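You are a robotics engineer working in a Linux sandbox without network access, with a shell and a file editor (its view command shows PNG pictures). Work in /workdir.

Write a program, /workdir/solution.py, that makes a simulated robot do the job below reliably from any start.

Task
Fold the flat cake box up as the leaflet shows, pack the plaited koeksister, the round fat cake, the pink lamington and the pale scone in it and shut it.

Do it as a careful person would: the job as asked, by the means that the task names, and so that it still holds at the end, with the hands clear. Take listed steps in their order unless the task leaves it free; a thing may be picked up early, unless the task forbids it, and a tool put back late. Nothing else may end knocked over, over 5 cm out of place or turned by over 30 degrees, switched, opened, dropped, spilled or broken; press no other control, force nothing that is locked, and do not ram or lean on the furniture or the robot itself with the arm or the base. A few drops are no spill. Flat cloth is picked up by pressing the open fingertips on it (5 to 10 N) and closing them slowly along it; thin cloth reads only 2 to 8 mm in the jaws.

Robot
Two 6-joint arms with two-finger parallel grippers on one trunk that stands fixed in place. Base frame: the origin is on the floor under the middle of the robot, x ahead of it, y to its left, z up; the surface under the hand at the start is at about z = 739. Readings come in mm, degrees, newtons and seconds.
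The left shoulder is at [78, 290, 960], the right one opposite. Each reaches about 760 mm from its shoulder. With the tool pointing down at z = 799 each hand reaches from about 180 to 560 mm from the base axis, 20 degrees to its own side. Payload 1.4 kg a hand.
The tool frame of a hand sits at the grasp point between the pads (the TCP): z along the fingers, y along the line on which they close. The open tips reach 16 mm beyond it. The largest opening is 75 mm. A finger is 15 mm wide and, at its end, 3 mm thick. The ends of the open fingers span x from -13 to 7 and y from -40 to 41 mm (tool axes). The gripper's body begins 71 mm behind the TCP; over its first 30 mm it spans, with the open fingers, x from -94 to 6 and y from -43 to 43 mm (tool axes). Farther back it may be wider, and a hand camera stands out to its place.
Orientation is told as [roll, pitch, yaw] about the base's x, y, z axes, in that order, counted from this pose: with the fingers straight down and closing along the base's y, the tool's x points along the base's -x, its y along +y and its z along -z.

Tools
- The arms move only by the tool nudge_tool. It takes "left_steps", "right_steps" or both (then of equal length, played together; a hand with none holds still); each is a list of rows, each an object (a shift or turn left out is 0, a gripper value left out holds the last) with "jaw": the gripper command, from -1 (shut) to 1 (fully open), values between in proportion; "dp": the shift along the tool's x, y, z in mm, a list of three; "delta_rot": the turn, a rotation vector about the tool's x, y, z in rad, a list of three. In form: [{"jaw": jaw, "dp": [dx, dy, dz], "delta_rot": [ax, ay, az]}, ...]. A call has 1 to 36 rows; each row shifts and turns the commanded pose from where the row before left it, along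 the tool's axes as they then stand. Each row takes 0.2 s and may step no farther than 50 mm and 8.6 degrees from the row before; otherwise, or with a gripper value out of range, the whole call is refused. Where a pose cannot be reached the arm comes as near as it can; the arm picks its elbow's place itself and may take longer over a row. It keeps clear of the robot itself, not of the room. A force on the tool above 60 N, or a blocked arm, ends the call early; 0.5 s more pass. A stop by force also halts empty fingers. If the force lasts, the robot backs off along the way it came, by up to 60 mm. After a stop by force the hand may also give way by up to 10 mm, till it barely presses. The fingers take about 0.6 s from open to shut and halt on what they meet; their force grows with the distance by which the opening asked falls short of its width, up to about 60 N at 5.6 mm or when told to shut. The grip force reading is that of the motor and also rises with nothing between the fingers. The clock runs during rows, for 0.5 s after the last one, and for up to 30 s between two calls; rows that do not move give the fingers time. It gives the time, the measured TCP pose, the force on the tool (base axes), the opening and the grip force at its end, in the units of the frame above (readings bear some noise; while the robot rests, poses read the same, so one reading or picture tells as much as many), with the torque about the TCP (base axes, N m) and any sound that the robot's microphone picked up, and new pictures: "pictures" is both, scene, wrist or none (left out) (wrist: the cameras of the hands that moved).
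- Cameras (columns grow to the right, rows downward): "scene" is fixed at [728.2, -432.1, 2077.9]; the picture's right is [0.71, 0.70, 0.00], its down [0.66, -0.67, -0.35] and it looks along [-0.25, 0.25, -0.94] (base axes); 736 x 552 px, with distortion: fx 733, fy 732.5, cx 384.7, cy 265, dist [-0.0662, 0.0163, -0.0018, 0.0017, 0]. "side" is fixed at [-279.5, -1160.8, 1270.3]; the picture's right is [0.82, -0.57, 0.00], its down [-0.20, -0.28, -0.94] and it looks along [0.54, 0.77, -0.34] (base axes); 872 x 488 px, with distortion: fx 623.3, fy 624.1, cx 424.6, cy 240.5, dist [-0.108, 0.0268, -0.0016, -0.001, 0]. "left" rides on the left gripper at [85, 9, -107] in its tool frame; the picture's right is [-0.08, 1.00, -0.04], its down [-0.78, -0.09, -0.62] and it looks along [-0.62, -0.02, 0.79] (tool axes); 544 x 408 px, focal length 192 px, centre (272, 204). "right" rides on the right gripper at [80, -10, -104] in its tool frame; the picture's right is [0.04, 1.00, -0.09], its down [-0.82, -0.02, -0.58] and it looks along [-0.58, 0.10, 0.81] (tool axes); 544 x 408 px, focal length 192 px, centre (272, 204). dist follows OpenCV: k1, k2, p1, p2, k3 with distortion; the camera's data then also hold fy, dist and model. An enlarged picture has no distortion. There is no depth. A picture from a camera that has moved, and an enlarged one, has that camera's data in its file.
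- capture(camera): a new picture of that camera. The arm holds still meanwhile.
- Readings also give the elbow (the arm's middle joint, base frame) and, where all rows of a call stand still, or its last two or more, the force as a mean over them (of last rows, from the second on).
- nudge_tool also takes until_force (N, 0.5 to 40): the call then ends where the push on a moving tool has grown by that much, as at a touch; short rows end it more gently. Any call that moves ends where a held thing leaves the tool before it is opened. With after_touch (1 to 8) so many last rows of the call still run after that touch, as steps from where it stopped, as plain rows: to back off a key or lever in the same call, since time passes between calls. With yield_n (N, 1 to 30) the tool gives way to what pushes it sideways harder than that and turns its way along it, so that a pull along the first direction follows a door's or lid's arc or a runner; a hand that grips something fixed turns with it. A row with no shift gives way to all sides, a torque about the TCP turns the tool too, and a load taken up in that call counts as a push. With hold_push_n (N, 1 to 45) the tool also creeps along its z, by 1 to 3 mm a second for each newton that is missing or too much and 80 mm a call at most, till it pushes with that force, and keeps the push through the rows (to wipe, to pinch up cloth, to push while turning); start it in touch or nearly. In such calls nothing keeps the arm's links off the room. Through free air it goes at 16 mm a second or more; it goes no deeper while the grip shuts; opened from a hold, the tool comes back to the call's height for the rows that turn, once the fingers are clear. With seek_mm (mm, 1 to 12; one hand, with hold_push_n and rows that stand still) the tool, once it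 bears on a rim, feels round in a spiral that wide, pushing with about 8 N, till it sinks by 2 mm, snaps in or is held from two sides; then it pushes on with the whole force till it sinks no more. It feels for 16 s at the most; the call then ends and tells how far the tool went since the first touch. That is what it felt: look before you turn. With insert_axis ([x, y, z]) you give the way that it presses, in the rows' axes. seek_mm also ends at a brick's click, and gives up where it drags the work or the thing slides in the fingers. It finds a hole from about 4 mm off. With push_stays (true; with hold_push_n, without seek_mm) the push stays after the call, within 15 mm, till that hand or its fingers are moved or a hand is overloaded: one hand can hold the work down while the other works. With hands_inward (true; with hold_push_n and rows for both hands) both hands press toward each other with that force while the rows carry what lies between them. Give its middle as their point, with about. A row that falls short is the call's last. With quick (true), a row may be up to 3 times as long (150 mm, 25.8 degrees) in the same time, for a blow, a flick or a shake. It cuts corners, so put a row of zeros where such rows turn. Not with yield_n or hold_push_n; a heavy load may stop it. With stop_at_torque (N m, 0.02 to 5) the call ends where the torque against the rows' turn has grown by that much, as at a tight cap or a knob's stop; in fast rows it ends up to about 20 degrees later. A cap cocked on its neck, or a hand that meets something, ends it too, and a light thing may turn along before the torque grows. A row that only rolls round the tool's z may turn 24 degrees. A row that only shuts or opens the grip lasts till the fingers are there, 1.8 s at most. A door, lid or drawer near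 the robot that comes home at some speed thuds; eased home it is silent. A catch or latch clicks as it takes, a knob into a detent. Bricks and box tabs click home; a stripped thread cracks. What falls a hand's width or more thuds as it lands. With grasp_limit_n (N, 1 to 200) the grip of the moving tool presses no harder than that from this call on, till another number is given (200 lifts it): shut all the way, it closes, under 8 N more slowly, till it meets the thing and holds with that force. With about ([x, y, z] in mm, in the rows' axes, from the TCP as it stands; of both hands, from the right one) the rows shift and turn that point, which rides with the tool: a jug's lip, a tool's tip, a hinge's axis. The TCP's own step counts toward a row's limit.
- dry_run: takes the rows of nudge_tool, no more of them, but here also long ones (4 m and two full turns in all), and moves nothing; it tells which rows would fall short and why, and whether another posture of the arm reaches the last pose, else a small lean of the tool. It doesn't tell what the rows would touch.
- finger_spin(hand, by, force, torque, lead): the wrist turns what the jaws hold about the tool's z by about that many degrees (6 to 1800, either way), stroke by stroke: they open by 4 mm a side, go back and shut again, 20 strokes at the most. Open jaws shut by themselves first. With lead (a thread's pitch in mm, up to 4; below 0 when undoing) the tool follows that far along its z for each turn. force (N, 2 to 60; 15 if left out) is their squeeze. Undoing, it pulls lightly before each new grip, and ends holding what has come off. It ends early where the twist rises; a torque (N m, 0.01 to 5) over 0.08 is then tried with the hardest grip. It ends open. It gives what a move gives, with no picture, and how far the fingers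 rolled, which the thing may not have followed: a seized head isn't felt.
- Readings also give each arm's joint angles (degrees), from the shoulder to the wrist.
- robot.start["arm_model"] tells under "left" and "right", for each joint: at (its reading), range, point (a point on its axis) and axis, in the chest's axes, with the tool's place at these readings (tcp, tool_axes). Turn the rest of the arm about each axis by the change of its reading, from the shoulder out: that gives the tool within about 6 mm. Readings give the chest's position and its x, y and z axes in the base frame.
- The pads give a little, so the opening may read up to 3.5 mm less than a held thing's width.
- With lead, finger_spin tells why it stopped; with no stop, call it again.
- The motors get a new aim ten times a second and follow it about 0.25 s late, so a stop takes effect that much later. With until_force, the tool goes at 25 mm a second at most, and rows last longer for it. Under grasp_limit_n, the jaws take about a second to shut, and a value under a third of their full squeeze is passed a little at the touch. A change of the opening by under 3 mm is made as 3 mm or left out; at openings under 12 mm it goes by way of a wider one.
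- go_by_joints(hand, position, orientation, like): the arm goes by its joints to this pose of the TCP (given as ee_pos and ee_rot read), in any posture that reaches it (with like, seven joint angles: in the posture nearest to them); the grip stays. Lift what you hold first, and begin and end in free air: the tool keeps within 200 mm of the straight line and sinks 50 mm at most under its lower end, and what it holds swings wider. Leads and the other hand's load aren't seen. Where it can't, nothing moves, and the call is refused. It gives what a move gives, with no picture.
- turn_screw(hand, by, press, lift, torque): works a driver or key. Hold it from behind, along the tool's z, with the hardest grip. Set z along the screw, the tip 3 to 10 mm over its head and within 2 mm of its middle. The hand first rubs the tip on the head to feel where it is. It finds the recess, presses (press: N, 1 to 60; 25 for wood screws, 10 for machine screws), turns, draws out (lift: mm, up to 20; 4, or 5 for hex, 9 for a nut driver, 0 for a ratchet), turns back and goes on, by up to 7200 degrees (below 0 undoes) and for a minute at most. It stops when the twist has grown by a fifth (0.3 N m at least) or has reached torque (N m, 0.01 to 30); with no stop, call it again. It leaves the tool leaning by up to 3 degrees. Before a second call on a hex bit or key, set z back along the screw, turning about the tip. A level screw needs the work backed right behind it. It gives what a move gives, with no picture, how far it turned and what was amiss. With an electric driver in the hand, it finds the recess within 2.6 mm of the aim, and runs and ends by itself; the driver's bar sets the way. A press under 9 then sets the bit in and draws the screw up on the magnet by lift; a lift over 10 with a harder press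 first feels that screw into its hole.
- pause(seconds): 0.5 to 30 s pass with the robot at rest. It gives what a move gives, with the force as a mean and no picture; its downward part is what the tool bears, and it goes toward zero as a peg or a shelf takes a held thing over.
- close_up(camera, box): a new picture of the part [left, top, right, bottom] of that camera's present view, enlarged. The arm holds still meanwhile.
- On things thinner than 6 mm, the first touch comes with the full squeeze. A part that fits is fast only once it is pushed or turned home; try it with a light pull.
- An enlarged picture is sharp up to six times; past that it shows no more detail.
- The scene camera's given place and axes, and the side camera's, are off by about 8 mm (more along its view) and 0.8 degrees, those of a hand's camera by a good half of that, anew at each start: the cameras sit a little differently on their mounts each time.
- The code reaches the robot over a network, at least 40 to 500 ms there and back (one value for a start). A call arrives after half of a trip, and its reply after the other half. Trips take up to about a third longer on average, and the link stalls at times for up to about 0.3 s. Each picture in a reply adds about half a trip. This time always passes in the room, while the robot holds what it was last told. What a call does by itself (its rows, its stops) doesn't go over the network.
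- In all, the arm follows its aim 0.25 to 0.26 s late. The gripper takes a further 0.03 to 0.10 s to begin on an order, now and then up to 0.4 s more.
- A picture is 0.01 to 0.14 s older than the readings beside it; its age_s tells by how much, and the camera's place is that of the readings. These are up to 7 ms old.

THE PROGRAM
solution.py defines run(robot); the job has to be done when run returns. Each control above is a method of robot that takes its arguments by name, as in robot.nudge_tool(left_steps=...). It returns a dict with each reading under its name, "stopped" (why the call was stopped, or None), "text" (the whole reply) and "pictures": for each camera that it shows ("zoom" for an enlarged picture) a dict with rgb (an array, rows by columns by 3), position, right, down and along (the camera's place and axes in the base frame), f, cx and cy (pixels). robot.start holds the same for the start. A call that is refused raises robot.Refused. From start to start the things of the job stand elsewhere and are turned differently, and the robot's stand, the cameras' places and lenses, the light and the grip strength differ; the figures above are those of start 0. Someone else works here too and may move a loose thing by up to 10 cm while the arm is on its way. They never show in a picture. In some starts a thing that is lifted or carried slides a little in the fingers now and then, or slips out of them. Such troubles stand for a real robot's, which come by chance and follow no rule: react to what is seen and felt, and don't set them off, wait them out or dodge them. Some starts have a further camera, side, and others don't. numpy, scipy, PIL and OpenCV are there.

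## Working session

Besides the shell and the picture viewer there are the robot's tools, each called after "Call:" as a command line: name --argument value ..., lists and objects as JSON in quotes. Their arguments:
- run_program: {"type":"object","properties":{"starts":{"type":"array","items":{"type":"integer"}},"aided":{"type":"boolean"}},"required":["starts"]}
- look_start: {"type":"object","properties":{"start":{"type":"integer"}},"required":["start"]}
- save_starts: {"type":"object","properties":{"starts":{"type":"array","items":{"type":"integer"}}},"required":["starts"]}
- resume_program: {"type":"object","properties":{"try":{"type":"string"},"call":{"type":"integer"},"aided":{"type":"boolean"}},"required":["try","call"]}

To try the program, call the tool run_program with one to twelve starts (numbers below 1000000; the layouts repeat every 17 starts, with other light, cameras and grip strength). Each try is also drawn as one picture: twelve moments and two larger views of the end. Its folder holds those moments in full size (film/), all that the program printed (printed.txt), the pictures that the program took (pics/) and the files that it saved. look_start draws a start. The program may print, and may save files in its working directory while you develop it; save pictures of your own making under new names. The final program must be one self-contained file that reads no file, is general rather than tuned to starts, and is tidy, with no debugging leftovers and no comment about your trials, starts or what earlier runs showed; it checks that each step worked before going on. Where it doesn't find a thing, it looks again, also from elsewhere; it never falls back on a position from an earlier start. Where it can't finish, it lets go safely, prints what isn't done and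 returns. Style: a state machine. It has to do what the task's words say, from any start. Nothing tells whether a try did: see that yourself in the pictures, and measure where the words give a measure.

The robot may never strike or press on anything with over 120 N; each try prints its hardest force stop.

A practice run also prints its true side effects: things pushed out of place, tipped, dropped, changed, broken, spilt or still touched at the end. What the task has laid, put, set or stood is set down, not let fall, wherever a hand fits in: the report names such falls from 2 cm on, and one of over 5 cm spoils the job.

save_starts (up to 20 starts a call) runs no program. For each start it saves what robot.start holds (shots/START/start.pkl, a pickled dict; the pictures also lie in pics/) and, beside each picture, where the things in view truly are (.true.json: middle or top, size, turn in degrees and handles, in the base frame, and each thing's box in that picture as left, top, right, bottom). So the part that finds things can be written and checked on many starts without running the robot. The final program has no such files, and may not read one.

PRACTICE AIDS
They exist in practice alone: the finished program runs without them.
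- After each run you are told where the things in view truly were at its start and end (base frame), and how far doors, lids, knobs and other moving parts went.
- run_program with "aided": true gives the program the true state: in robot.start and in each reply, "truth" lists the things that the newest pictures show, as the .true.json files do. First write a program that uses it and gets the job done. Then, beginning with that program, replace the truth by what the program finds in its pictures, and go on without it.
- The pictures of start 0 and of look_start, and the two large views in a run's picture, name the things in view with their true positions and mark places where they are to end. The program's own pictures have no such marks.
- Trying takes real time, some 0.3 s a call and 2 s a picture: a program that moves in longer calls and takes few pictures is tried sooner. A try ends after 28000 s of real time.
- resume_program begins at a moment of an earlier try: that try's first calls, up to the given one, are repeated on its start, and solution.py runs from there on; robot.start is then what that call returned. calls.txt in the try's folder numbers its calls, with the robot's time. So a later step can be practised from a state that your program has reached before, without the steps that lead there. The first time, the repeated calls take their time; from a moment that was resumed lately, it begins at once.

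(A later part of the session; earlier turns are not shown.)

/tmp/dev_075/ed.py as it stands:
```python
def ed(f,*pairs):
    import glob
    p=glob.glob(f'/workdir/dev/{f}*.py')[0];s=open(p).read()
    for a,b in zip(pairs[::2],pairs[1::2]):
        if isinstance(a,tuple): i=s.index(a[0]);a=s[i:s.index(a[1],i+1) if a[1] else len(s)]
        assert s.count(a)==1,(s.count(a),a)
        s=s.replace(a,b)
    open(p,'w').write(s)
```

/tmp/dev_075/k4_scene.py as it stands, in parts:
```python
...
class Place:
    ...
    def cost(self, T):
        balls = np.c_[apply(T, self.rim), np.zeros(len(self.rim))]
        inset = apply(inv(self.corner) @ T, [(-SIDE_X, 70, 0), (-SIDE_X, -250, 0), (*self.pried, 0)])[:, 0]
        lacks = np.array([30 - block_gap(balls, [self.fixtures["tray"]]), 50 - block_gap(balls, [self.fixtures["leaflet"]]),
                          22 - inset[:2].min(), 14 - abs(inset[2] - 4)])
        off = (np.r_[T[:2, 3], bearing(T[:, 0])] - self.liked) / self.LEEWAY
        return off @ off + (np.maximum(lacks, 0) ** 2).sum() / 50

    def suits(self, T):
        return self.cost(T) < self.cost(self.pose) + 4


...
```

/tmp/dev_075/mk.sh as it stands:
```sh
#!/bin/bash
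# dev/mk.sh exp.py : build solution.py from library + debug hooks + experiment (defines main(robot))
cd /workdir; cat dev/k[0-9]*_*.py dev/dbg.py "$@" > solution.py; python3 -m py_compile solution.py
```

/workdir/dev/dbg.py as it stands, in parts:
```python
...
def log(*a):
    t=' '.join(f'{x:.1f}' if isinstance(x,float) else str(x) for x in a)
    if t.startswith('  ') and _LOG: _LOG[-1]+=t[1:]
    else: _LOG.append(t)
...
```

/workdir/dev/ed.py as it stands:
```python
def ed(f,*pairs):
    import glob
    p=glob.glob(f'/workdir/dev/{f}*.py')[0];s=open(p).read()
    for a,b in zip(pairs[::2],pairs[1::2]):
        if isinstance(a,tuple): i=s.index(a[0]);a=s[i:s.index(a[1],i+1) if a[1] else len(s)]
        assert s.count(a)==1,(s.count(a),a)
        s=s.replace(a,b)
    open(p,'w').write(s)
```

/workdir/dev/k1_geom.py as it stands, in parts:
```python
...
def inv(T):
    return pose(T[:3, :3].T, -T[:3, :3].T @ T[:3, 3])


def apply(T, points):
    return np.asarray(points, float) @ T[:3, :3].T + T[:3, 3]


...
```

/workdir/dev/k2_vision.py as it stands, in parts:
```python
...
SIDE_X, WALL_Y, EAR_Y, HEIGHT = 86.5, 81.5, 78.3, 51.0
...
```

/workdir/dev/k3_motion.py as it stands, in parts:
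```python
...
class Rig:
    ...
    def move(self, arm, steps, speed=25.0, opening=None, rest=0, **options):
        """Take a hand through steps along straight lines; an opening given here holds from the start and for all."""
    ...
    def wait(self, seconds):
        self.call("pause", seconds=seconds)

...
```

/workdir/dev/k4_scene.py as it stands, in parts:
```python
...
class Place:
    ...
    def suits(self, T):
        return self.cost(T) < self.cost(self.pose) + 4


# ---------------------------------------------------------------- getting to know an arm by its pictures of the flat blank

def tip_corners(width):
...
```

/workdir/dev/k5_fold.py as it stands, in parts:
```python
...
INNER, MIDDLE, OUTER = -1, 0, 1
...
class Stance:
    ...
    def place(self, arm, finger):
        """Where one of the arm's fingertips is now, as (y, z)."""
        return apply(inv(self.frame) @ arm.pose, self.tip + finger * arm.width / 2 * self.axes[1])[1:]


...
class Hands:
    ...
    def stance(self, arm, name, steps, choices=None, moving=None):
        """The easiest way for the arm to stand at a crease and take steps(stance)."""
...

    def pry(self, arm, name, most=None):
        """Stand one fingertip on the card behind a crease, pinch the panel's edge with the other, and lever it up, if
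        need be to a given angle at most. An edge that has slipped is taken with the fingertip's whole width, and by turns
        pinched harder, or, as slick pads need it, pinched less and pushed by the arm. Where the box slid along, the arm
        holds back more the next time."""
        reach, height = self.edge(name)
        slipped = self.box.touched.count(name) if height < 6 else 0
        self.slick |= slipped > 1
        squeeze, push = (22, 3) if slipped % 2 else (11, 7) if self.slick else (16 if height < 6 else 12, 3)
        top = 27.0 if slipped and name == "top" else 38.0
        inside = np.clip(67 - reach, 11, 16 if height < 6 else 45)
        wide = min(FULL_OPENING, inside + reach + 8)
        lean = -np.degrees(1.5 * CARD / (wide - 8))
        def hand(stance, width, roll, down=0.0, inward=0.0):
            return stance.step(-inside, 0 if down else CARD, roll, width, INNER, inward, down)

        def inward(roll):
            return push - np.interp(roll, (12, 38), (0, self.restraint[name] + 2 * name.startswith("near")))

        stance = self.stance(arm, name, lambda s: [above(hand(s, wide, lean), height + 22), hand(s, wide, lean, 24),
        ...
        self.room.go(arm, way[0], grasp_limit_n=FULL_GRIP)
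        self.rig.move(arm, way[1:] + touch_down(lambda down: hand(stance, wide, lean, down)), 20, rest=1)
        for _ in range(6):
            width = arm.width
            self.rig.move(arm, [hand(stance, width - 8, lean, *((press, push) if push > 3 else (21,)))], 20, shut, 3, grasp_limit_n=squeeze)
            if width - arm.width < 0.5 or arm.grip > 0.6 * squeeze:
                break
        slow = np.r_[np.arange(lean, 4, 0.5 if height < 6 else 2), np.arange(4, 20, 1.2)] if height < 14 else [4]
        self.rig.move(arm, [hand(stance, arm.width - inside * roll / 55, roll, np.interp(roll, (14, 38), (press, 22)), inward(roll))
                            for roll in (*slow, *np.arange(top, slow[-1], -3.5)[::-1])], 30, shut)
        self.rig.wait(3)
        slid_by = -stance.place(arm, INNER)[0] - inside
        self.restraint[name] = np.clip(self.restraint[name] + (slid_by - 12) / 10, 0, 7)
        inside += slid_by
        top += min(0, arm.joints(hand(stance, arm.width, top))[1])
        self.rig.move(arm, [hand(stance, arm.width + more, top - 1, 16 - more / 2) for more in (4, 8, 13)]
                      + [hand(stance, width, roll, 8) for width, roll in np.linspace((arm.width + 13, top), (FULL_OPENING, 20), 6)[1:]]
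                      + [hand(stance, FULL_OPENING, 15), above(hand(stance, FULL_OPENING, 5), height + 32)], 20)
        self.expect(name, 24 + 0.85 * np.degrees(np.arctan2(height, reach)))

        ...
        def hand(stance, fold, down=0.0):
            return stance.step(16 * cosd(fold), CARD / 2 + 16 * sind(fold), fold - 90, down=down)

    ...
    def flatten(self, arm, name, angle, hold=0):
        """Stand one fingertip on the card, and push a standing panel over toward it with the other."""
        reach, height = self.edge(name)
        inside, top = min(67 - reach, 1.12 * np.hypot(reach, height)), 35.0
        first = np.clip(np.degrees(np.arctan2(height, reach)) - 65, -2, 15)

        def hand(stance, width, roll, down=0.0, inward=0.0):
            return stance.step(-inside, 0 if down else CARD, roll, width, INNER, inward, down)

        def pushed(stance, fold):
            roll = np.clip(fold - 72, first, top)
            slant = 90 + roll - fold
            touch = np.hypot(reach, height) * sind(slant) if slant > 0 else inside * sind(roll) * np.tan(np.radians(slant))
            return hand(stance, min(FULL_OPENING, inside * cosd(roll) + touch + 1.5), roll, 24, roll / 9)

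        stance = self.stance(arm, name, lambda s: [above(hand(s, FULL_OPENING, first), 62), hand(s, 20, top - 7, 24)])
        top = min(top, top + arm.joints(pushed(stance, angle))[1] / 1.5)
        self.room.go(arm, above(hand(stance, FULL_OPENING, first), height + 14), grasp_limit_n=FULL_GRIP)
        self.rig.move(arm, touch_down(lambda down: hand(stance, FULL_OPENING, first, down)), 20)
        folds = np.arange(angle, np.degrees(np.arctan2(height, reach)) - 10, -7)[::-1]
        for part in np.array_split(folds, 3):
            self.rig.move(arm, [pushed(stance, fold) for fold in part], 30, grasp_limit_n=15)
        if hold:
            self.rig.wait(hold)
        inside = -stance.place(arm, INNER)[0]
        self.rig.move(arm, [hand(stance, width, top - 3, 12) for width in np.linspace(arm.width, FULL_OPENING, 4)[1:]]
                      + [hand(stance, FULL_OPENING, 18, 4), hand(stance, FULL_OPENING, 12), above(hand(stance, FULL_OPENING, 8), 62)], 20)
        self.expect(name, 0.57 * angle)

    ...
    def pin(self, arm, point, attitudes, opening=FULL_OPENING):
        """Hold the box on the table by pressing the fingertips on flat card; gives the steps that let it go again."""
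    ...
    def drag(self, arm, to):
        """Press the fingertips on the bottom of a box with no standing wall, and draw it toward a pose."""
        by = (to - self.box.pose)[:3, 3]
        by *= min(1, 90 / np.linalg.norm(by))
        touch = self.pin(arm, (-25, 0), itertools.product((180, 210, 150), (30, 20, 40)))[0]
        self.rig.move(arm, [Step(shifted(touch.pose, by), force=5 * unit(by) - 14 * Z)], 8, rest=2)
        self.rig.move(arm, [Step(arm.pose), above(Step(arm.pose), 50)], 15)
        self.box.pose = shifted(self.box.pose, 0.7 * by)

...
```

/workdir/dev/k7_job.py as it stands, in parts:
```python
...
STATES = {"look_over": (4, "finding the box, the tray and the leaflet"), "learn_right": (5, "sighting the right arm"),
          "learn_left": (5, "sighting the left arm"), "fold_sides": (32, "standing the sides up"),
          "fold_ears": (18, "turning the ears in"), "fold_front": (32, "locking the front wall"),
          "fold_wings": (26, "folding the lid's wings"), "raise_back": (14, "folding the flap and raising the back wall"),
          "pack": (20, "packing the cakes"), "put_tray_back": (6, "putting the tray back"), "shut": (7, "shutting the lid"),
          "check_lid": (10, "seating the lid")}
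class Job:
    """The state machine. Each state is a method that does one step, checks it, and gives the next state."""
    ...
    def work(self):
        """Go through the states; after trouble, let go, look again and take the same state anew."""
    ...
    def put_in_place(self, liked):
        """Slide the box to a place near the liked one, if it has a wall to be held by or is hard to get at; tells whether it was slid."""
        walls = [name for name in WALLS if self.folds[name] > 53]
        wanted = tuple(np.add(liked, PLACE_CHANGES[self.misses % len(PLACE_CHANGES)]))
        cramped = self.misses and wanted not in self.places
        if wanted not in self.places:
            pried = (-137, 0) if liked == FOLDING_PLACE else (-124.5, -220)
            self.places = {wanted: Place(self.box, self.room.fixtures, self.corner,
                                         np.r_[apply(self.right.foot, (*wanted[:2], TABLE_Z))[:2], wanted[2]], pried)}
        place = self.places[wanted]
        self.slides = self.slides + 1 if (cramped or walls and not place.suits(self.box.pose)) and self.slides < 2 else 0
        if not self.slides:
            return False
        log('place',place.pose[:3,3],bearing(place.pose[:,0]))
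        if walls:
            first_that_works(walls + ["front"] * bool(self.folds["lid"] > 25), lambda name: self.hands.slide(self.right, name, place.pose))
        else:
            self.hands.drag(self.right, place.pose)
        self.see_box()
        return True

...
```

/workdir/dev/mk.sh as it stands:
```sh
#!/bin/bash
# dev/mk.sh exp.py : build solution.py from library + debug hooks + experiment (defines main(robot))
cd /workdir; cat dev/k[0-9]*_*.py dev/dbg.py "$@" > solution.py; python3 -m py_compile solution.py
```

```bash
cd /workdir; sed -n '/== learn_left/,$p' runs/080_start204/log.txt | cut -c1-150 | head -75; grep "^fit" runs/080_start204/log.txt; sed -n 1,60p dev/off.py | cut -c1-200
```

```text
== learn_left 56 cpu 5.7 174
stance far side 14.0 [86.5  0.   0. ] [-10.   0.   0.]
#57 t92 r[108 1 23] F[-1 0 0] w75
#58 t94 r[106 3 2] F[-6 0 23] w74
#59 t96 r[107 3 1] F[-3 0 22] w61 g14 |360,-237 y-2
#60 t104 r[86 5 10] F[-1 -1 21] w28 |357,-237 y-2 fS8
#61 t105 r[78 5 6] F[3 -1 20] w5 |358,-237 y-2
#62 t109
#63 t112 r[108 1 36] F[-5 -1 1] w75 |362,-235 y-3
#64 t115 r[-138 -2 196] F[1 0 2] w75
see q0.54 5s
== fold_sides1 67 cpu 11.3 270
stance far side 14.0 [86.5 -0.   0. ] [-10.   0.   0.]
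#68 t124 r[108 3 27] F[0 0 0] w75
#69 t126 r[105 4 0] F[-11 -1 22] w74
#70 t128 r[107 5 1] F[-5 0 21] w59 g16 |364,-235 y-3
#71 t133 r[105 8 17] F[2 -2 19] w47 g4 |347,-235 y-3 fS48
#72 t137 (r w47 g10)
#73 t141 r[119 2 42] F[-2 0 -2] w74 |350,-234 y-3 fS23
#74 t144 r[-122 -4 194] F[1 2 1] w74
see q0.54 4s
== fold_sides2 77 cpu 16.1 271
stance far side 14.0 [86.5  0.   0. ] [-10.   0.   0.]
#78 t152 r[105 0 38] F[-5 0 1] w74
#79 t154 r[102 1 1] F[-7 0 22] w74
#80 t156 r[103 2 1] F[-1 -1 21] w58 g7 |352,-234 y-3 fS25
#81 t159 r[83 5 7] F[2 -1 19] w12 |343,-235 y-3 fS118
#82 t163 |340,-235 y-3 fS126
#83 t167 r[114 0 56] F[-8 -1 1] w75 |346,-233 y-3 fS71
#84 t170 r[-121 -4 195] F[1 2 2] w75
see q0.52 4s
== fold_sides3 87 cpu 20.7 271
place [ 409.3 -232.   739. ] -8.0
stance far side 14.0 [86.5  0.   0. ] [ 9.4 -0.  -3.4]
#88 t180 r[98 7 79] F[-9 -1 0] w44
#89 t182 r[99 7 35] F[-3 0 2] w44
#90 t185 r[91 7 35] F[2 1 2] w2 g38 |351,-233 y-3 fS84
#91 t187 r[91 6 35] F[-2 1 0] w2 g37 |410,-229 y-7
#92 t189 r[92 8 80] F[-6 -1 -2] w44 fS71
#93 t193 r[-88 -86 197] F[2 1 0] w75
#94 t195 l[-162 434 267] F[1 0 1] w75
see q0.51 2s
== fold_sides4 97 cpu 23.6 271
stance far side 14.0 [86.5  0.   0. ] [-10.   0.   0.]
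#98 t202 r[75 -1 66] F[-2 -1 1] w75
#99 t205 r[72 1 6] F[-3 0 23] w75 |411,-229 y-7
#100 t207 r[63 3 16] F[5 -1 24] w63 fS98
#101 t209 r[52 5 13] F[2 -3 29] w39 |411,-230 y-7 fS128
#102 t212 r[68 2 6] F[-1 1 22] w14 g4 |391,-228 y-6 fS142 fFE-18 fBE-18
#103 t218 (r w14 g4) fFE-17 fBE-17
#104 t222 r[91 -7 68] F[-4 1 -1] w75 |397,-224 y-6 fS83 fFE-4 fBE-4
#105 t225 r[-109 11 197] F[3 4 3] w75
see q0.54 4s
== fold_sides5 108 cpu 28.5 272
place [ 409.3 -232.   739. ] -8.0
stance far side 14.0 [86.5 -0.   0. ] [ 9.4 -0.  -3.4]
#109 t236 r[92 7 82] F[-4 0 -1] w44
#110 t237 r[91 6 37] F[-1 0 1] w44
#111 t240 r[91 6 36] F[1 0 1] w2 g37 |396,-224 y-6 fS84
#112 t242 r[90 5 36] F[-3 -1 0] w2 g37 |410,-226 y-7
#113 t244 r[91 4 85] F[-7 -1 -2] w44 fS83
#114 t248 r[-89 -89 199] F[-2 0 -3] w74
see q0.53 3s
== fold_sides6 117 cpu 31.7 273
stance far side 14.0 [86.5 -0.   0. ] [-10.   0.   0.]
#118 t255 r[66 0 74] F[-8 -3 0] w74
#119 t258 r[66 0 13] F[-1 0 23] w74 |413,-225 y-7
#120 t260 r[58 4 16] F[5 0 23] w66 |413,-226 y-7 fS100
#121 t262 r[47 4 14] F[3 1 25] w42 fS131
#122 t264 r[50 5 10] F[7 0 23] w24 g6 |405,-225 y-7 fS148 fFE-30 fBE-30
#123 t270 (r w16 g6) |390,-224 y-6
#124 t275 r[86 -2 69] F[-8 -2 -1] w75 |395,-221 y-6 fS87 fFE-12 fBE-12
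#125 t278 r[-108 9 197] F[2 2 2] w75
see q0.53 4s ERR:fFE=-2(-12)
== fold_sides7 128 cpu 36.7 273
fit right [0.8 0.9 0.7 1.  0.9 0.6 1.  2.5 1.4 0.8 0.5 1.6] 2
fit left [0.5 1.9 0.6 1.2 1.1 0.4 1.5 0.8 2.1 1.1] 0
import glob,json,pickle,time,sys,os
for _f in sorted(glob.glob('/workdir/dev/k[0-9]*_*.py')): exec(compile(open(_f).read(),_f,'exec'))
from PIL import Image
np.set_printoptions(suppress=True,linewidth=170,precision=2)
def loadpic(p):
    c=json.load(open(p+'.json'));c['rgb']=np.array(Image.open(p+'.png').convert('RGB'));return c
def truth(s):
    T={}
    for f in glob.glob(f'/workdir/shots/{s}/pics/*.true.json'):
        for t in json.load(open(f))['things']: T[t['name']]=t
    return T
def start(s): return pickle.load(open(f'/workdir/shots/{s}/start.pkl','rb'))
def montage(ims,n,w,out='/workdir/pics/m.png',g=0.75):
    ims=[cv2.resize(np.clip(i,0,255).astype(np.uint8),(w,int(w*i.shape[0]/i.shape[1])),interpolation=cv2.INTER_AREA) for i in ims]
    h=max(i.shape[0] for i in ims);W=np.zeros((h*((len(ims)+n-1)//n),n*w,3),np.uint8)
    for k,i in enumerate(ims): W[(k//n)*h:(k//n)*h+i.shape[0],(k%n)*w:(k%n+1)*w]=i
    Image.fromarray((255*(W/255)**g).astype(np.uint8)).save(out)
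def rundir(d):
    d=str(d).replace(':','_start');return sorted(glob.glob(f'/workdir/runs/{d}*'))[0]
def loadrun(d):
    """records of a run; those with a picture get 'pic' (path) """
    d=rundir(d)
    R=pickle.load(open(d+'/rec.pkl','rb'));fs=sorted(f[:-4] for f in glob.glob(d+'/pics/*.png'))
    rs=[r for r in R if r['tool'] in('capture','close_up')]
    for r,f in zip(rs[::-1],fs[::-1]): r['pic']=f
    return R
def tbox(b): return pose(turn(Z,b['yaw']-180),np.array(b['centre'])-[0,0,1.5])
def loadstate(run,label):
    """job at a mark of a run (classes from the current library)"""
    import io,base64,zlib
    d=rundir(run);n,s=pickle.load(open(d+'/marks.pkl','rb'))[label]
    class J: pass
    class U(pickle.Unpickler):
        def persistent_load(s,p): return None if p[0] in('robot','reply') else globals().get(p[1],J) if p[0]=='class' else np.zeros(p[1],np.float32)
    return U(io.BytesIO(zlib.decompress(base64.b64decode(s)))).load()[0]
def log(*a): pass
def why(room,arm,step,without=()):
    aim,m=arm.joints(step);o=room.rig.other(arm);nb=o.balls(o.q,o.width);b=arm.balls(aim,step.opening or 0);body=b[2*len(FINGER_BALLS):]
    bl=room.blocks(without)
    return f"q{aim.round().astype(int)} m{m:.0f} plat{arm.body_gap(b):.0f} oth{ball_gap(b,nb):.0f} blk{block_gap(body,bl):.0f} tab{(body[:,2]-body[:,3]).min()-room.box.pose[2,3]:.0f}"
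def looks(): return pickle.load(open('/workdir/dev/looks.pkl','rb'))
def views_of(L):
    out=[]
    for p,(T,c,t) in zip(L['pics'],L['views']):
        v=View(loadpic(p),Palette(c,t));v.pose=T;out.append(v)
    return out
def box_of(pf,z=None):
    b=Box(pf[0].copy());b.folds.update(pf[1])
    if z is not None: b.pose[2,3]=z
    return b
def overlay(v,b,col=(255,255,0),im=None):
    im=np.ascontiguousarray(v.rgb.copy()) if im is None else im
    for n,T in b.frames().items():
        cv2.polylines(im,[(v.project(apply(T,lifted(PANELS[n][3],CARD/2)))*16).round().astype(np.int32)],True,col,1,cv2.LINE_8,4)
    return im
AB={'near side':'nS','far side':'fS','near front ear':'nFE','far front ear':'fFE','near back ear':'nBE','far back ear':'fBE','front':'F','top':'T','inner':'I','back':'B','lid':'L','near wing':'nW','fa
def fstr(f): return ' '.join(f'{AB[k]}{f[k]:.0f}' for k in AB if abs(f.get(k,0))>.9)
```

```bash
cd /workdir; cat dev/slides.py | cut -c1-220; python3 dev/slides.py 074 075 076 080 | cut -c1-260
```

```text
"""box displacement during each pry of a side: slides.py RUN..."""
exec(open('/workdir/dev/off.py').read())
import re
for run in sys.argv[1:]:
  for d in sorted(glob.glob(f'/workdir/runs/{run}_start*')):
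    if not os.path.exists(d+'/log.txt'): continue
    out=[];pos=None;cur=None
    for l in open(d+'/log.txt'):
        if l.startswith('stance') or l.startswith('==') or l.startswith('place'):
            if cur and cur[1] is not None and not cur[2]:
                dd=pos-cur[1]
                if np.hypot(*dd[:2])>9: out.append(f'{cur[0]}{dd.astype(int).tolist()}')
            slide=l.startswith('stance') and last.startswith('place')
            cur=(AB[re.match(r'stance ([a-z ]+) ',l)[1]],pos,slide) if l.startswith('stance') else None
        m=re.search(r'\|(-?\d+),(-?\d+) y(-?\d+)',l)
        if m:
            pos=np.array(list(map(float,m.groups())))
            if cur and cur[1] is None: cur=(cur[0],pos,cur[2])
        last=l
    print(d.split('/')[-1],' '.join(out).replace(', ',','))
074_start10 nS[9,1,0] nS[9,-1,0] nS[9,-2,0] fS[-12,2,0] T[-3,-16,0] I[10,3,-1] F[-10,-1,0] Fl[0,10,0] F[13,25,6] F[-84,116,7]
074_start1020 
074_start14 
074_start15 fS[-10,-2,1] fS[-13,0,-1]
074_start16 nS[10,-4,-1] fS[-11,-2,0] F[12,-53,0] F[9,-27,3] F[-9,-3,0] nW[14,-1,0]
074_start3 fS[-12,-2,1] fS[-13,-2,0] F[-11,1,0] Fl[2,10,0]
074_start4321 fS[-9,-1,1] fS[-14,-2,0] Fl[2,15,0] F[-3,35,11]
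074_start55555 fS[-12,0,0] fS[-10,-1,0] fS[-15,-1,0] fS[-14,-1,0] fS[-15,-2,0] fS[-13,-1,0] fS[-18,-2,0] fS[-18,-2,1] fS[-16,-3,0] fS[-19,-1,0] fS[-21,-3,1] fS[-20,-2,0] fS[-22,-4,1] fS[-20,-3,0] fS[-19,-2,0] fS[-21,-2,0] fS[-21,-3,1]
074_start6 nS[23,-5,-1] nS[12,-2,0] nS[19,-2,-1] nS[24,-1,0] nS[19,-1,0] fS[-10,-1,0] fS[-10,2,-1] T[0,-13,0] T[0,-15,0] F[6,-46,0] F[3,-28,1] F[5,-9,1] F[-3,-9,-4] fW[9,-1,0] nW[23,-4,0] nW[35,-3,3] nW[18,-1,-1] nW[11,-4,0] B[23,33,13] F[5,54,-5] F[3,38,9]
074_start7 I[4,-12,1] F[0,17,3] B[0,26,3]
075_start102 fS[-9,-1,0] I[-1,-11,0]
075_start103 fS[-12,0,0] I[10,3,-1] F[-9,-2,0]
075_start104 nS[46,18,0] nS[54,9,-3] nS[38,-4,-4]
075_start107 I[1,-17,0] F[-9,-1,0]
075_start108 nS[12,-2,-1] nS[15,-2,-1] nS[12,1,0] fS[-10,-1,0] fS[-13,-2,0] fS[8,-5,2] I[10,4,0] F[3,-22,1] F[9,-25,2] fW[-11,3,-2] nW[13,2,2]
075_start109 nS[17,3,-1] nS[10,-1,0] fS[-12,1,0] fS[16,-4,4] T[-3,-12,-1] I[17,7,0] F[-43,137,-3]
075_start114 fS[-12,-2,0] fS[-11,3,-3] Fl[0,11,0] F[-1,10,1]
075_start118 nS[15,-4,0] nS[27,-10,-1] nS[31,-1,-1] nS[27,-1,-1] nS[26,4,0] fS[-15,1,0] F[5,-16,0] F[1,-10,-1] fW[-14,3,-3] nW[45,-2,-1] nW[33,1,0] nW[25,-3,-1] nW[19,-4,1] B[-4,10,0] F[-121,245,-58]
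075_start55555 fS[-10,-1,0] fS[-13,0,0] fS[-15,-1,-1] fS[-16,-1,0] fS[-23,1,0] fS[-14,-2,1] fS[-11,2,-3] T[0,-11,0] F[0,-10,-1] F[-9,-1,0] fW[-12,1,-2] fW[-16,1,-1] nW[13,1,0] F[-3,14,3] F[-1,10,1]
076_start102 I[-1,-11,-1] F[-9,-1,-1]
076_start104 nS[29,12,1] nS[23,9,0] nS[47,-4,-1] nS[44,-3,-1] nS[45,-4,-1] nS[42,-3,-1] nS[43,-3,-1] fS[-15,2,0] nS[36,-5,-1] fS[-21,1,0] nS[41,-2,-1] fS[-10,1,0] T[0,-12,1] T[4,-10,1] F[5,-17,0] F[-2,-11,-1] F[0,-14,-2] F[-3,-13,-3] F[-9,-1,0] fW[-20,2,-1] fW
076_start105 nS[22,-1,-1] fS[-13,-2,0] fS[-14,-2,0] T[-3,-10,-1] I[9,3,0] F[1,11,1]
076_start106 F[-10,0,0]
076_start108 nS[11,-2,-1] nS[14,-2,-1] fS[-13,0,-1] fS[-21,-1,0] T[-7,-11,-1] T[-4,-12,-1] F[2,-24,0] F[8,-24,2] fW[-9,5,-3]
076_start110 nS[28,-14,-3] fS[-13,-1,-1] fS[-16,-2,0] fS[-17,0,-1] T[-3,-9,-1] fW[-8,5,-3] Fl[1,9,0]
076_start111 F[-11,2,0]
076_start112 nS[19,0,0] nS[13,-1,-1] nS[10,-2,0] T[-2,-13,-1] F[5,-45,2] F[7,-23,1]
076_start113 T[-2,-9,0] T[-1,-10,-1] I[-1,-12,1]
076_start115 fS[-11,-2,1] fS[-10,-1,0] F[-1,9,1]
080_start204 fS[-12,1,0] fS[-13,5,1] fS[-15,5,1] nS[10,-4,0] nS[30,-3,0] nS[26,-3,0]
```

```bash
cd /workdir; sed -n '/== learn_left/,/== fold_sides /p' runs/076_start104/log.txt | grep -v "^see\|^==\|r\[-\?[0-9]* -\?[0-9]* [12][0-9][0-9]\]\| l\[" | cut -c1-75 | sed -n '1,18p;25,50p'; grep -c "== fold_sides" runs/07[456]_*/log.txt | awk -F: '{printf "%s ",$2}'; echo; grep -c "== fold_wings" runs/07[456]_*/log.txt | awk -F: '{printf "%s ",$2}'; echo; grep -c "== fold_front" runs/07[456]_*/log.txt | awk -F: '{printf "%s ",$2}'
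```

```text
stance near side 14.0 [-86.5   0.    0. ] [10. -0.  0.]
#58 t113 r[-104 1 21] F[-1 2 1] w75
#59 t116 r[-109 1 -1] F[4 2 22] w74
#60 t118 r[-103 2 -1] F[-1 0 22] w64 g10 |437,-337 y20
#61 t126 r[-99 3 17] F[-2 -1 24] w60 g10 |474,-331 y19 nS42
#62 t130 (r w60 g10)
#63 t134 r[-107 2 40] F[3 -2 -1] w73 |469,-324 y21 nS20
stance near side 14.0 [-86.5   0.    0. ] [10. -0.  0.]
#68 t145 r[-105 4 40] F[0 1 0] w73
#69 t148 r[-108 5 -2] F[3 -1 24] w73
#70 t150 r[-101 3 -1] F[-2 0 23] w62 g9 |466,-325 y20
#71 t153 r[-95 5 17] F[-2 1 22] w52 g9 |494,-320 y20 nS68
#72 t157 (r w52 g8)
#73 t161 r[-109 2 55] F[6 -4 -1] w73 |492,-315 y21 nS36
stance near side 10.5 [-86.5   0.    0. ] [ 9.8 -0.  -1.7]
#78 t174 r[-98 -1 54] F[-3 2 0] w73
#79 t177 r[-101 -2 -1] F[3 1 21] w73
#80 t179 r[-94 -2 0] F[-1 2 22] w63 g15 |488,-317 y21
#89 t205 r[-97 -3 37] F[2 1 3] w44
#90 t208 r[-90 -2 36] F[-1 0 1] w2 g36 |486,-318 y22 nS85
#91 t212 r[-89 0 37] F[0 -1 -2] w2 g36 |431,-261 y0 TILT1
#92 t214 r[-91 -1 83] F[-1 -1 -4] w44 |432,-261 y0 nS74
stance near side 14.0 [-86.5   0.    0. ] [-10.   0.   0.]
#97 t228 r[-69 1 73] F[3 1 0] w74
#98 t230 r[-70 1 6] F[1 1 21] w74
#99 t233 r[-63 -1 13] F[-8 1 23] w63 |467,-258 y1 nS96
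#100 t235 r[-52 -2 11] F[-1 2 24] w41 |478,-257 y1 nS132
#101 t237 r[-51 -2 10] F[-4 0 27] w35 g12 |480,-257 y1 nS143 nFE-18 nBE-18
#102 t244 (r w35 g10) nFE-20 nBE-20
#103 t248 r[-71 3 69] F[2 0 -2] w75 |479,-265 y-1 nS85 nFE-8 nBE-8
place [ 444.2 -256.5  743.9] 0.0
stance near side 14.0 [-86.5   0.    0. ] [-9.4  0.  -3.4]
#111 t267 r[-88 6 85] F[-8 1 -1] w44
#112 t269 r[-91 6 39] F[-1 0 2] w44
#113 t272 r[-89 4 37] F[-2 1 2] w2 g35 |477,-264 y-1
#114 t274 r[-89 5 38] F[3 0 -1] w2 g35 |432,-259 y0 TILT1
#115 t276 r[-91 6 84] F[0 -1 -4] w44 |432,-259 y0
stance near side 14.0 [-86.5   0.    0. ] [-10.   0.   0.]
#120 t289 r[-67 1 78] F[-1 -1 1] w75
#121 t292 r[-66 0 10] F[0 0 20] w74
#122 t294 r[-59 -3 15] F[-9 -2 26] w62 |472,-255 y1 nS102
#123 t296 r[-50 -3 11] F[-5 1 26] w40 |471,-255 y1 nS138 nFE-9 nBE-9
#124 t298 r[-49 -2 10] F[-5 1 26] w35 g11 |477,-255 y1 nS145 nFE-25 nBE-25
#125 t305 (r w35 g10) nFE-26 nBE-26
11 12 12 12 12 14 11 32 13 11 0 0 0 0 0 0 0 0 0 11 23 14 12 13 15 10 11 10 12 
8 12 10 8 11 9 9 0 13 8 0 0 0 0 0 0 0 0 0 10 10 11 8 10 11 8 9 11 10 
9 10 11 10 11 10 11 0 12 9 0 0 0 0 0 0 0 0 0 9 11 14 9 12 9 12 11 10 9 
```

```bash
cd /workdir; python3 - <<'E'
exec(open('dev/ed.py').read())
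ed('k5','''            return push - np.interp(roll, (12, 38), (0, self.restraint[name] + 2 * name.startswith("near")))
''','''            return (np.interp(roll, (22, 34), (push, 3))
                    - np.interp(roll, (12, 38), (0, self.restraint[name] + 2 * name.startswith("near"))))
''',
('        self.rig.move(arm, [hand(stance, arm.width - inside * roll / 55','        top += min(0,'),
'''        rolls, width = np.r_[slow, np.arange(top, slow[-1], -3.5)[::-1]], arm.width
        for part in np.split(rolls, np.searchsorted(rolls, (6, 14, 22) if push > 3 else ())):
            self.rig.move(arm, [hand(stance, width - inside * roll / 55, roll, np.interp(roll, (14, 38), (press, 22)), inward(roll))
                                for roll in part], 30, shut)
            push = np.interp(-stance.place(arm, INNER)[0] - inside, (10, 25), (push, 3))
            log('  push',push)
        self.rig.wait(3)
        inside = self.note_slide(arm, stance, name, inside)
''',
'''        pinched harder, or, as slick pads need it, pinched less and pushed by the arm. Where the box slid along, the arm
        holds back more the next time."""''','''        pinched harder, or, as slick pads need it, pinched less and pushed by the arm for as long as the box stays put."""''',
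'''    def pry(self, arm''','''    def note_slide(self, arm, stance, name, inside):
        """Gives how far inside a crease the standing fingertip has got; where the box slid along, the arm holds back more next time."""
        now = -stance.place(arm, INNER)[0]
        self.restraint[name] = np.clip(self.restraint[name] + (now - inside - 12) / 10, 0, 7)
        log('  slid',now-inside)
        return now

    def pry(self, arm''',
'roll, 24, roll / 9)','roll, 24, roll / 9 - self.restraint[name])',
'''        inside = -stance.place(arm, INNER)[0]
''','''        inside = self.note_slide(arm, stance, name, inside)
''',
'''        touch = self.pin(arm, (-25, 0), itertools''','''        touch = self.pin(arm, (np.clip(by[0] - 25, -25, 50), 0), itertools''')
ed('k4_s','''        return self.cost(T) < self.cost(self.pose) + 4
''','''        return self.cost(T) < self.cost(self.pose) + 4

    def overhangs(self, T):
        return apply(inv(self.corner), T[:3, 3])[0] < SIDE_X
''')
ed('k7','''        self.slides = self.slides + 1 if (cramped or walls and not place.suits(self.box.pose)) and self.slides < 2 else 0
''','''        astray = not place.suits(self.box.pose) if walls else place.overhangs(self.box.pose)
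        self.slides = self.slides + 1 if (cramped or astray) and self.slides < 2 else 0
''')
E
cat > /tmp/slick.py <<'E'
def main(robot):
    global job
    job=Job(robot);job.count={};job.hands.slick=True;STATES['fold_sides']=(2,'x');job.work()
E
dev/mk.sh dev/x5.py /tmp/slick.py
```

```text
(no output)
```

Call:
run_program --starts '[204,55555,104]' --aided true

```text
start 204: the program ran to its end; ended at 157 s after 82 calls; force stops 0; side effects: none; picture: runs/081_start204/film.png
truly, at the start (base frame, mm): flat cake box middle [359.0, -237.0, 740.0], turned 178.0 degrees; plaited koeksister middle [391.0, 74.0, 753.0], turned -19.0 degrees; flat cake box inside top [359.0, -239.0, 742.0], turned 178.0 degrees; round fat cake middle [437.0, 127.0, 758.0], turned -175.0 degrees; pink lamington middle [520.0, 161.0, 758.0], turned -27.0 degrees; pale scone middle [551.0, 233.0, 756.0], turned 106.0 degrees; flat cake box front wall middle [362.0, -130.0, 740.0], turned to -0.0 degrees (shut 90.0, open 0.0); flat cake box right front ear middle [250.0, -126.0, 740.0], turned to -0.0 degrees (shut 90.0, open 0.0); flat cake box wall top middle [363.0, -101.0, 740.0], turned to -0.0 degrees (shut 90.0, open 0.0); flat cake box inner wall middle [364.0, -72.0, 740.0], turned to -0.0 degrees (shut 90.0, open 0.0); flat cake box right side middle [247.0, -234.0, 740.0], turned to 0.0 degrees (shut 90.0, open 0.0); enamel cake tray middle [485.0, 144.0, 745.0], turned -49.0 degrees; flat cake box left front ear middle [474.0, -133.0, 740.0], turned to -0.0 degrees (shut 90.0, open 0.0); flat cake box left side middle [471.0, -240.0, 740.0], turned to 0.0 degrees (shut 90.0, open 0.0); flat cake box back wall middle [356.0, -344.0, 740.0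], turned to -0.0 degrees (shut 90.0, open 0.0); flat cake box right back ear middle [244.0, -340.0, 740.0], turned to 0.0 degrees (shut 90.0, open 0.0)
truly, at the end (base frame, mm): flat cake box middle [329.0, -231.0, 741.0], turned 178.0 degrees; plaited koeksister middle [391.0, 74.0, 753.0], turned -19.0 degrees; flat cake box inside top [329.0, -233.0, 742.0], turned 178.0 degrees; round fat cake middle [437.0, 127.0, 758.0], turned -175.0 degrees; pink lamington middle [520.0, 161.0, 758.0], turned -27.0 degrees; pale scone middle [551.0, 233.0, 756.0], turned 106.0 degrees; flat cake box right side middle [217.0, -227.0, 741.0], turned to 0.0 degrees (shut 90.0, open 0.0); flat cake box right back ear middle [213.0, -334.0, 741.0], turned to 0.0 degrees (shut 90.0, open 0.0); flat cake box right front ear middle [221.0, -120.0, 741.0], turned to 0.0 degrees (shut 90.0, open 0.0); flat cake box back wall middle [325.0, -338.0, 740.0], turned to -0.0 degrees (shut 90.0, open 0.0); flat cake box front wall middle [333.0, -124.0, 741.0], turned to 0.1 degrees (shut 90.0, open 0.0); flat cake box wall top middle [334.0, -95.0, 741.0], turned to -0.0 degrees (shut 90.0, open 0.0); flat cake box inner wall middle [335.0, -66.0, 741.0], turned to -0.0 degrees (shut 90.0, open 0.0); flat cake box right lid wing middle [220.0, -440.0, 741.0], turned to 0.0 degrees (shut 90.0, open 0.0); flat cake box left side middle [440.0, -235.0, 749.0], turned to 18.3 degrees (shut 90.0, open 0.0); flat cake box lid middle [322.0, -440.0, 740.0], turned to 0.0 degrees (shut 90.0, open 0.0)
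truly, parts that move: flat cake box front wall turns from 90 (shut) to 0 (open) degrees: -0 at the start, -0 to 0.1 on the way, 0.1 at the end; flat cake box right front ear turns from 90 (shut) to 0 (open) degrees: -0 at the start, -0 to -0 on the way, 0 at the end; flat cake box wall top turns from 90 (shut) to 0 (open) degrees: -0 at the start, -0 to -0 on the way, -0 at the end; flat cake box inner wall turns from 90 (shut) to 0 (open) degrees: -0 at the start, -0 to -0 on the way, -0 at the end; flat cake box right side turns from 90 (shut) to 0 (open) degrees: 0 at the start, 0 to 0 on the way, 0 at the end; flat cake box left front ear turns from 90 (shut) to 0 (open) degrees: -0 at the start, -0 to -0 on the way, 0 at the end; flat cake box left side turns from 90 (shut) to 0 (open) degrees: 0 at the start, 0 to 40.2 on the way, 18.3 at the end; flat cake box back wall turns from 90 (shut) to 0 (open) degrees: -0 at the start, -0 to -0 on the way, -0 at the end
Not done: x; turning the ears in; locking the front wall; folding the lid's wings; folding the flap and raising the back wall; packing the cakes; putting the tray back; shutting the lid; seating the lid

start 55555: the program ran to its end; ended at 191 s after 86 calls; force stops 0; side effects: none; picture: runs/081_start55555/film.png
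truly, at the start (base frame, mm): flat cake box middle [425.0, -161.0, 744.0], turned 170.0 degrees; plaited koeksister middle [507.0, 145.0, 756.0], turned 33.0 degrees; flat cake box inside top [425.0, -163.0, 745.0], turned 170.0 degrees; round fat cake middle [321.0, 291.0, 761.0], turned -87.0 degrees; pink lamington middle [374.0, 252.0, 759.0], turned -103.0 degrees; pale scone middle [431.0, 198.0, 760.0], turned -85.0 degrees; enamel cake tray middle [413.0, 222.0, 748.0], turned 43.0 degrees; flat cake box right side middle [315.0, -142.0, 744.0], turned to 0.0 degrees (shut 90.0, open 0.0); flat cake box right front ear middle [333.0, -36.0, 744.0], turned to -0.0 degrees (shut 90.0, open 0.0); flat cake box front wall middle [444.0, -56.0, 744.0], turned to -0.0 degrees (shut 90.0, open 0.0); flat cake box right back ear middle [296.0, -247.0, 744.0], turned to 0.0 degrees (shut 90.0, open 0.0); flat cake box wall top middle [449.0, -27.0, 744.0], turned to -0.0 degrees (shut 90.0, open 0.0); flat cake box inner wall middle [453.0, 1.0, 744.0], turned to -0.0 degrees (shut 90.0, open 0.0); flat cake box back wall middle [407.0, -267.0, 744.0], turned to -0.0 degrees (shut 90.0, open 0.0); flat cake box left side middle [536.0, -181.0, 744.0], turned to 0.0 degrees (shut 90.0, open 0.0); flat cake box left front ear middle [554.0, -75.0, 744.0], turned to -0.0 degrees (shut 90.0, open 0.0)
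truly, at the end (base frame, mm): flat cake box middle [426.0, -161.0, 744.0], turned 170.0 degrees; plaited koeksister middle [507.0, 145.0, 756.0], turned 33.0 degrees; flat cake box inside top [426.0, -163.0, 745.0], turned 170.0 degrees; round fat cake middle [321.0, 291.0, 761.0], turned -87.0 degrees; pink lamington middle [374.0, 252.0, 759.0], turned -103.0 degrees; pale scone middle [431.0, 198.0, 760.0], turned -85.0 degrees; flat cake box right back ear middle [300.0, -248.0, 754.0], turned to 0.0 degrees (shut 90.0, open 0.0); flat cake box right side middle [318.0, -143.0, 754.0], turned to 23.6 degrees (shut 90.0, open 0.0); flat cake box back wall middle [408.0, -267.0, 744.0], turned to 0.0 degrees (shut 90.0, open 0.0); flat cake box right lid wing middle [290.0, -354.0, 744.0], turned to 0.0 degrees (shut 90.0, open 0.0); flat cake box right front ear middle [336.0, -37.0, 754.0], turned to -0.0 degrees (shut 90.0, open 0.0); enamel cake tray middle [413.0, 222.0, 748.0], turned 43.0 degrees; flat cake box lid middle [391.0, -368.0, 744.0], turned to -0.0 degrees (shut 90.0, open 0.0); flat cake box front wall middle [445.0, -56.0, 744.0], turned to 0.2 degrees (shut 90.0, open 0.0); flat cake box wall top middle [450.0, -27.0, 744.0], turned to -0.0 degrees (shut 90.0, open 0.0); flat cake box left back ear middle [519.0, -286.0, 744.0], turned to 0.0 degrees (shut 90.0, open 0.0)
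truly, parts that move: flat cake box right side turns from 90 (shut) to 0 (open) degrees: 0 at the start, 0 to 51.1 on the way, 23.6 at the end; flat cake box right front ear turns from 90 (shut) to 0 (open) degrees: -0 at the start, -0 to -0 on the way, -0 at the end; flat cake box front wall turns from 90 (shut) to 0 (open) degrees: -0 at the start, -0 to 0.2 on the way, 0.2 at the end; flat cake box right back ear turns from 90 (shut) to 0 (open) degrees: 0 at the start, 0 to 0 on the way, 0 at the end; flat cake box wall top turns from 90 (shut) to 0 (open) degrees: -0 at the start, -0 to -0 on the way, -0 at the end; flat cake box inner wall turns from 90 (shut) to 0 (open) degrees: -0 at the start, -0 to -0 on the way, -0 at the end; flat cake box back wall turns from 90 (shut) to 0 (open) degrees: -0 at the start, -0 to -0 on the way, 0 at the end; flat cake box left side turns from 90 (shut) to 0 (open) degrees: 0 at the start, 0 to 0 on the way, 0 at the end
Not done: x; turning the ears in; locking the front wall; folding the lid's wings; folding the flap and raising the back wall; packing the cakes; putting the tray back; shutting the lid; seating the lid

start 104: the program ran to its end; ended at 183 s after 86 calls; force stops 0; side effects: none; picture: runs/081_start104/film.png
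truly, at the start (base frame, mm): flat cake box middle [440.0, -336.0, 746.0], turned -160.0 degrees; plaited koeksister middle [653.0, 31.0, 758.0], turned -113.0 degrees; flat cake box inside top [441.0, -338.0, 748.0], turned -160.0 degrees; round fat cake middle [463.0, 109.0, 762.0], turned -59.0 degrees; pink lamington middle [546.0, 112.0, 761.0], turned 124.0 degrees; pale scone middle [577.0, 49.0, 762.0], turned 4.0 degrees; flat cake box inner wall middle [383.0, -182.0, 746.0], turned to -0.0 degrees (shut 90.0, open 0.0); flat cake box right front ear middle [298.0, -274.0, 746.0], turned to -0.0 degrees (shut 90.0, open 0.0); flat cake box wall top middle [393.0, -209.0, 746.0], turned to -0.0 degrees (shut 90.0, open 0.0); flat cake box front wall middle [403.0, -236.0, 746.0], turned to -0.0 degrees (shut 90.0, open 0.0); flat cake box right side middle [335.0, -375.0, 746.0], turned to 0.0 degrees (shut 90.0, open 0.0); flat cake box left front ear middle [508.0, -197.0, 746.0], turned to -0.0 degrees (shut 90.0, open 0.0); flat cake box left side middle [545.0, -298.0, 746.0], turned to 0.0 degrees (shut 90.0, open 0.0); flat cake box right back ear middle [372.0, -475.0, 746.0], turned to 0.0 degrees (shut 90.0, open 0.0); flat cake box back wall middle [477.0, -437.0, 746.0], turned to -0.0 degrees (shut 90.0, open 0.0); flat cake box left back ear middle [582.0, -398.0, 746.0], turned to 0.0 degrees (shut 90.0, open 0.0)
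truly, at the end (base frame, mm): flat cake box middle [501.0, -316.0, 746.0], turned -161.0 degrees; plaited koeksister middle [653.0, 31.0, 758.0], turned -113.0 degrees; flat cake box inside top [501.0, -318.0, 748.0], turned -161.0 degrees; round fat cake middle [463.0, 109.0, 762.0], turned -59.0 degrees; pink lamington middle [546.0, 112.0, 761.0], turned 124.0 degrees; pale scone middle [577.0, 49.0, 762.0], turned 4.0 degrees; flat cake box right front ear middle [364.0, -249.0, 760.0], turned to 0.0 degrees (shut 90.0, open 0.0); flat cake box right side middle [398.0, -351.0, 760.0], turned to 32.3 degrees (shut 90.0, open 0.0); flat cake box inner wall middle [447.0, -160.0, 746.0], turned to -0.0 degrees (shut 90.0, open 0.0); flat cake box wall top middle [457.0, -187.0, 746.0], turned to -0.0 degrees (shut 90.0, open 0.0); flat cake box front wall middle [466.0, -215.0, 746.0], turned to 0.1 degrees (shut 90.0, open 0.0); flat cake box right back ear middle [433.0, -452.0, 760.0], turned to 0.0 degrees (shut 90.0, open 0.0); enamel cake tray middle [562.0, 73.0, 751.0], turned 65.0 degrees; flat cake box left front ear middle [572.0, -178.0, 746.0], turned to 0.0 degrees (shut 90.0, open 0.0); flat cake box back wall middle [536.0, -418.0, 746.0], turned to -0.0 degrees (shut 90.0, open 0.0); flat cake box left side middle [607.0, -280.0, 746.0], turned to 0.0 degrees (shut 90.0, open 0.0)
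truly, parts that move: flat cake box inner wall turns from 90 (shut) to 0 (open) degrees: -0 at the start, -0 to -0 on the way, -0 at the end; flat cake box right front ear turns from 90 (shut) to 0 (open) degrees: -0 at the start, -0 to -0 on the way, 0 at the end; flat cake box wall top turns from 90 (shut) to 0 (open) degrees: -0 at the start, -0 to -0 on the way, -0 at the end; flat cake box front wall turns from 90 (shut) to 0 (open) degrees: -0 at the start, -0 to 0.1 on the way, 0.1 at the end; flat cake box right side turns from 90 (shut) to 0 (open) degrees: 0 at the start, 0 to 61.8 on the way, 32.3 at the end; flat cake box left front ear turns from 90 (shut) to 0 (open) degrees: -0 at the start, -0 to -0 on the way, 0 at the end; flat cake box left side turns from 90 (shut) to 0 (open) degrees: 0 at the start, 0 to 0 on the way, 0 at the end; flat cake box right back ear turns from 90 (shut) to 0 (open) degrees: 0 at the start, 0 to 0 on the way, 0 at the end
Not done: x; turning the ears in; locking the front wall; folding the lid's wings; folding the flap and raising the back wall; packing the cakes; putting the tray back; shutting the lid; seating the lid
```

```bash
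cd /workdir; for s in 204 55555 104; do sed -n '/== learn_left/,$p' runs/081_start$s/log.txt | grep -v "^see\|^==\|r\[-\?[0-9]* -\?[0-9]* [12][0-9][0-9]\]\| l\[\|w7[345]$" | cut -c1-85 | sed 's/^#[0-9]* t[0-9]* //'; echo; done
```

```text
stance far side 14.0 [86.5  0.   0. ] [-10.   0.   0.]
r[106 6 -4] F[7 0 32] w58 g12 |358,-237 y-2
r[108 6 -3] F[7 0 33] w53 g8 |307,-238 y-2 push 3.0
r[108 6 1] F[5 -2 40] w53 g7 fS9 push 3.0
r[107 7 5] F[2 -4 40] w52 g10 fS16 push 3.0
r[83 5 1] F[-3 -1 24] w1 |341,-230 y-1 fS6 push 3.0
slid 6.3
r[120 -4 35] F[-6 0 2] w75 |341,-232 y-2
stance far side 14.0 [86.5  0.   0. ] [-10.   0.   0.]
r[106 3 1] F[1 -1 19] w61 g18 |343,-232 y-2
r[107 7 15] F[5 -2 22] w46 g18 |324,-233 y-2 fS36
r[105 7 17] F[3 -4 25] w46 g18 fS40 push 3.0
(r w46 g18) slid 0.1
r[118 0 40] F[-2 0 -2] w75 |329,-231 y-2 fS18

stance near side 14.0 [-86.5   0.    0. ] [-10.   0.   0.]
r[-108 -5 -1] F[-4 0 34] w63 g7
r[-109 -5 4] F[-10 -1 32] w58 g14 nS10 push 7.0
r[-109 -5 12] F[-9 -2 31] w57 g10 nS20 push 7.0
r[-97 -5 10] F[-4 3 29] w32 nS4 push 7.0
r[-81 -1 5] F[-3 -4 18] w0 push 7.0
slid -10.0
stance near side 14.0 [-86.5  -0.    0. ] [-10.   0.   0.]
r[-108 1 1] F[-4 -2 24] w53 g10 nS6
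r[-111 -1 2] F[-7 2 26] w47 g22 |426,-161 y-10 nS8
r[-108 -3 26] F[-4 0 22] w43 g18 nS51 push 3.0
(r w41 g18) slid -22.9
r[-131 0 42] F[3 3 -1] w75 nS24

stance near side 14.0 [-86.5   0.    0. ] [10. -0.  0.]
r[-104 5 -2] F[-5 0 31] w64 g9 |437,-337 y20
r[-103 4 -1] F[-6 0 25] w63 g8 |481,-333 y19 push 3.0
r[-103 5 3] F[-4 0 29] w62 g11 |483,-333 y19 nS10 push 3.0
r[-103 5 7] F[-1 -1 28] w62 g7 nS19 push 3.0
r[-100 3 17] F[-5 2 25] w59 g10 |483,-333 y18 nS41 push 3.0
(r w59 g9) |483,-334 y18 slid 37.6
r[-109 0 39] F[6 -4 -1] w75 |477,-322 y20 nS19
stance near side 12.5 [-86.5  -0.    0. ] [ 9.8 -0.  -1.7]
r[-100 -1 0] F[-6 1 26] w66 g11 |473,-324 y20
r[-101 -1 0] F[-3 1 16] w64 g10 |512,-320 y19 push 3.0
r[-101 -2 5] F[-1 0 20] w60 g15 |515,-319 y19 nS31 push 3.0
r[-100 -1 9] F[-4 0 22] w59 g8 nS40 push 3.0
r[-99 -2 18] F[8 -2 22] w49 g7 |504,-322 y18 nS62 push 3.0
(r w49 g7) |503,-322 y18 slid 11.6
r[-117 -4 54] F[2 -1 -2] w75 |501,-316 y19 nS32
```

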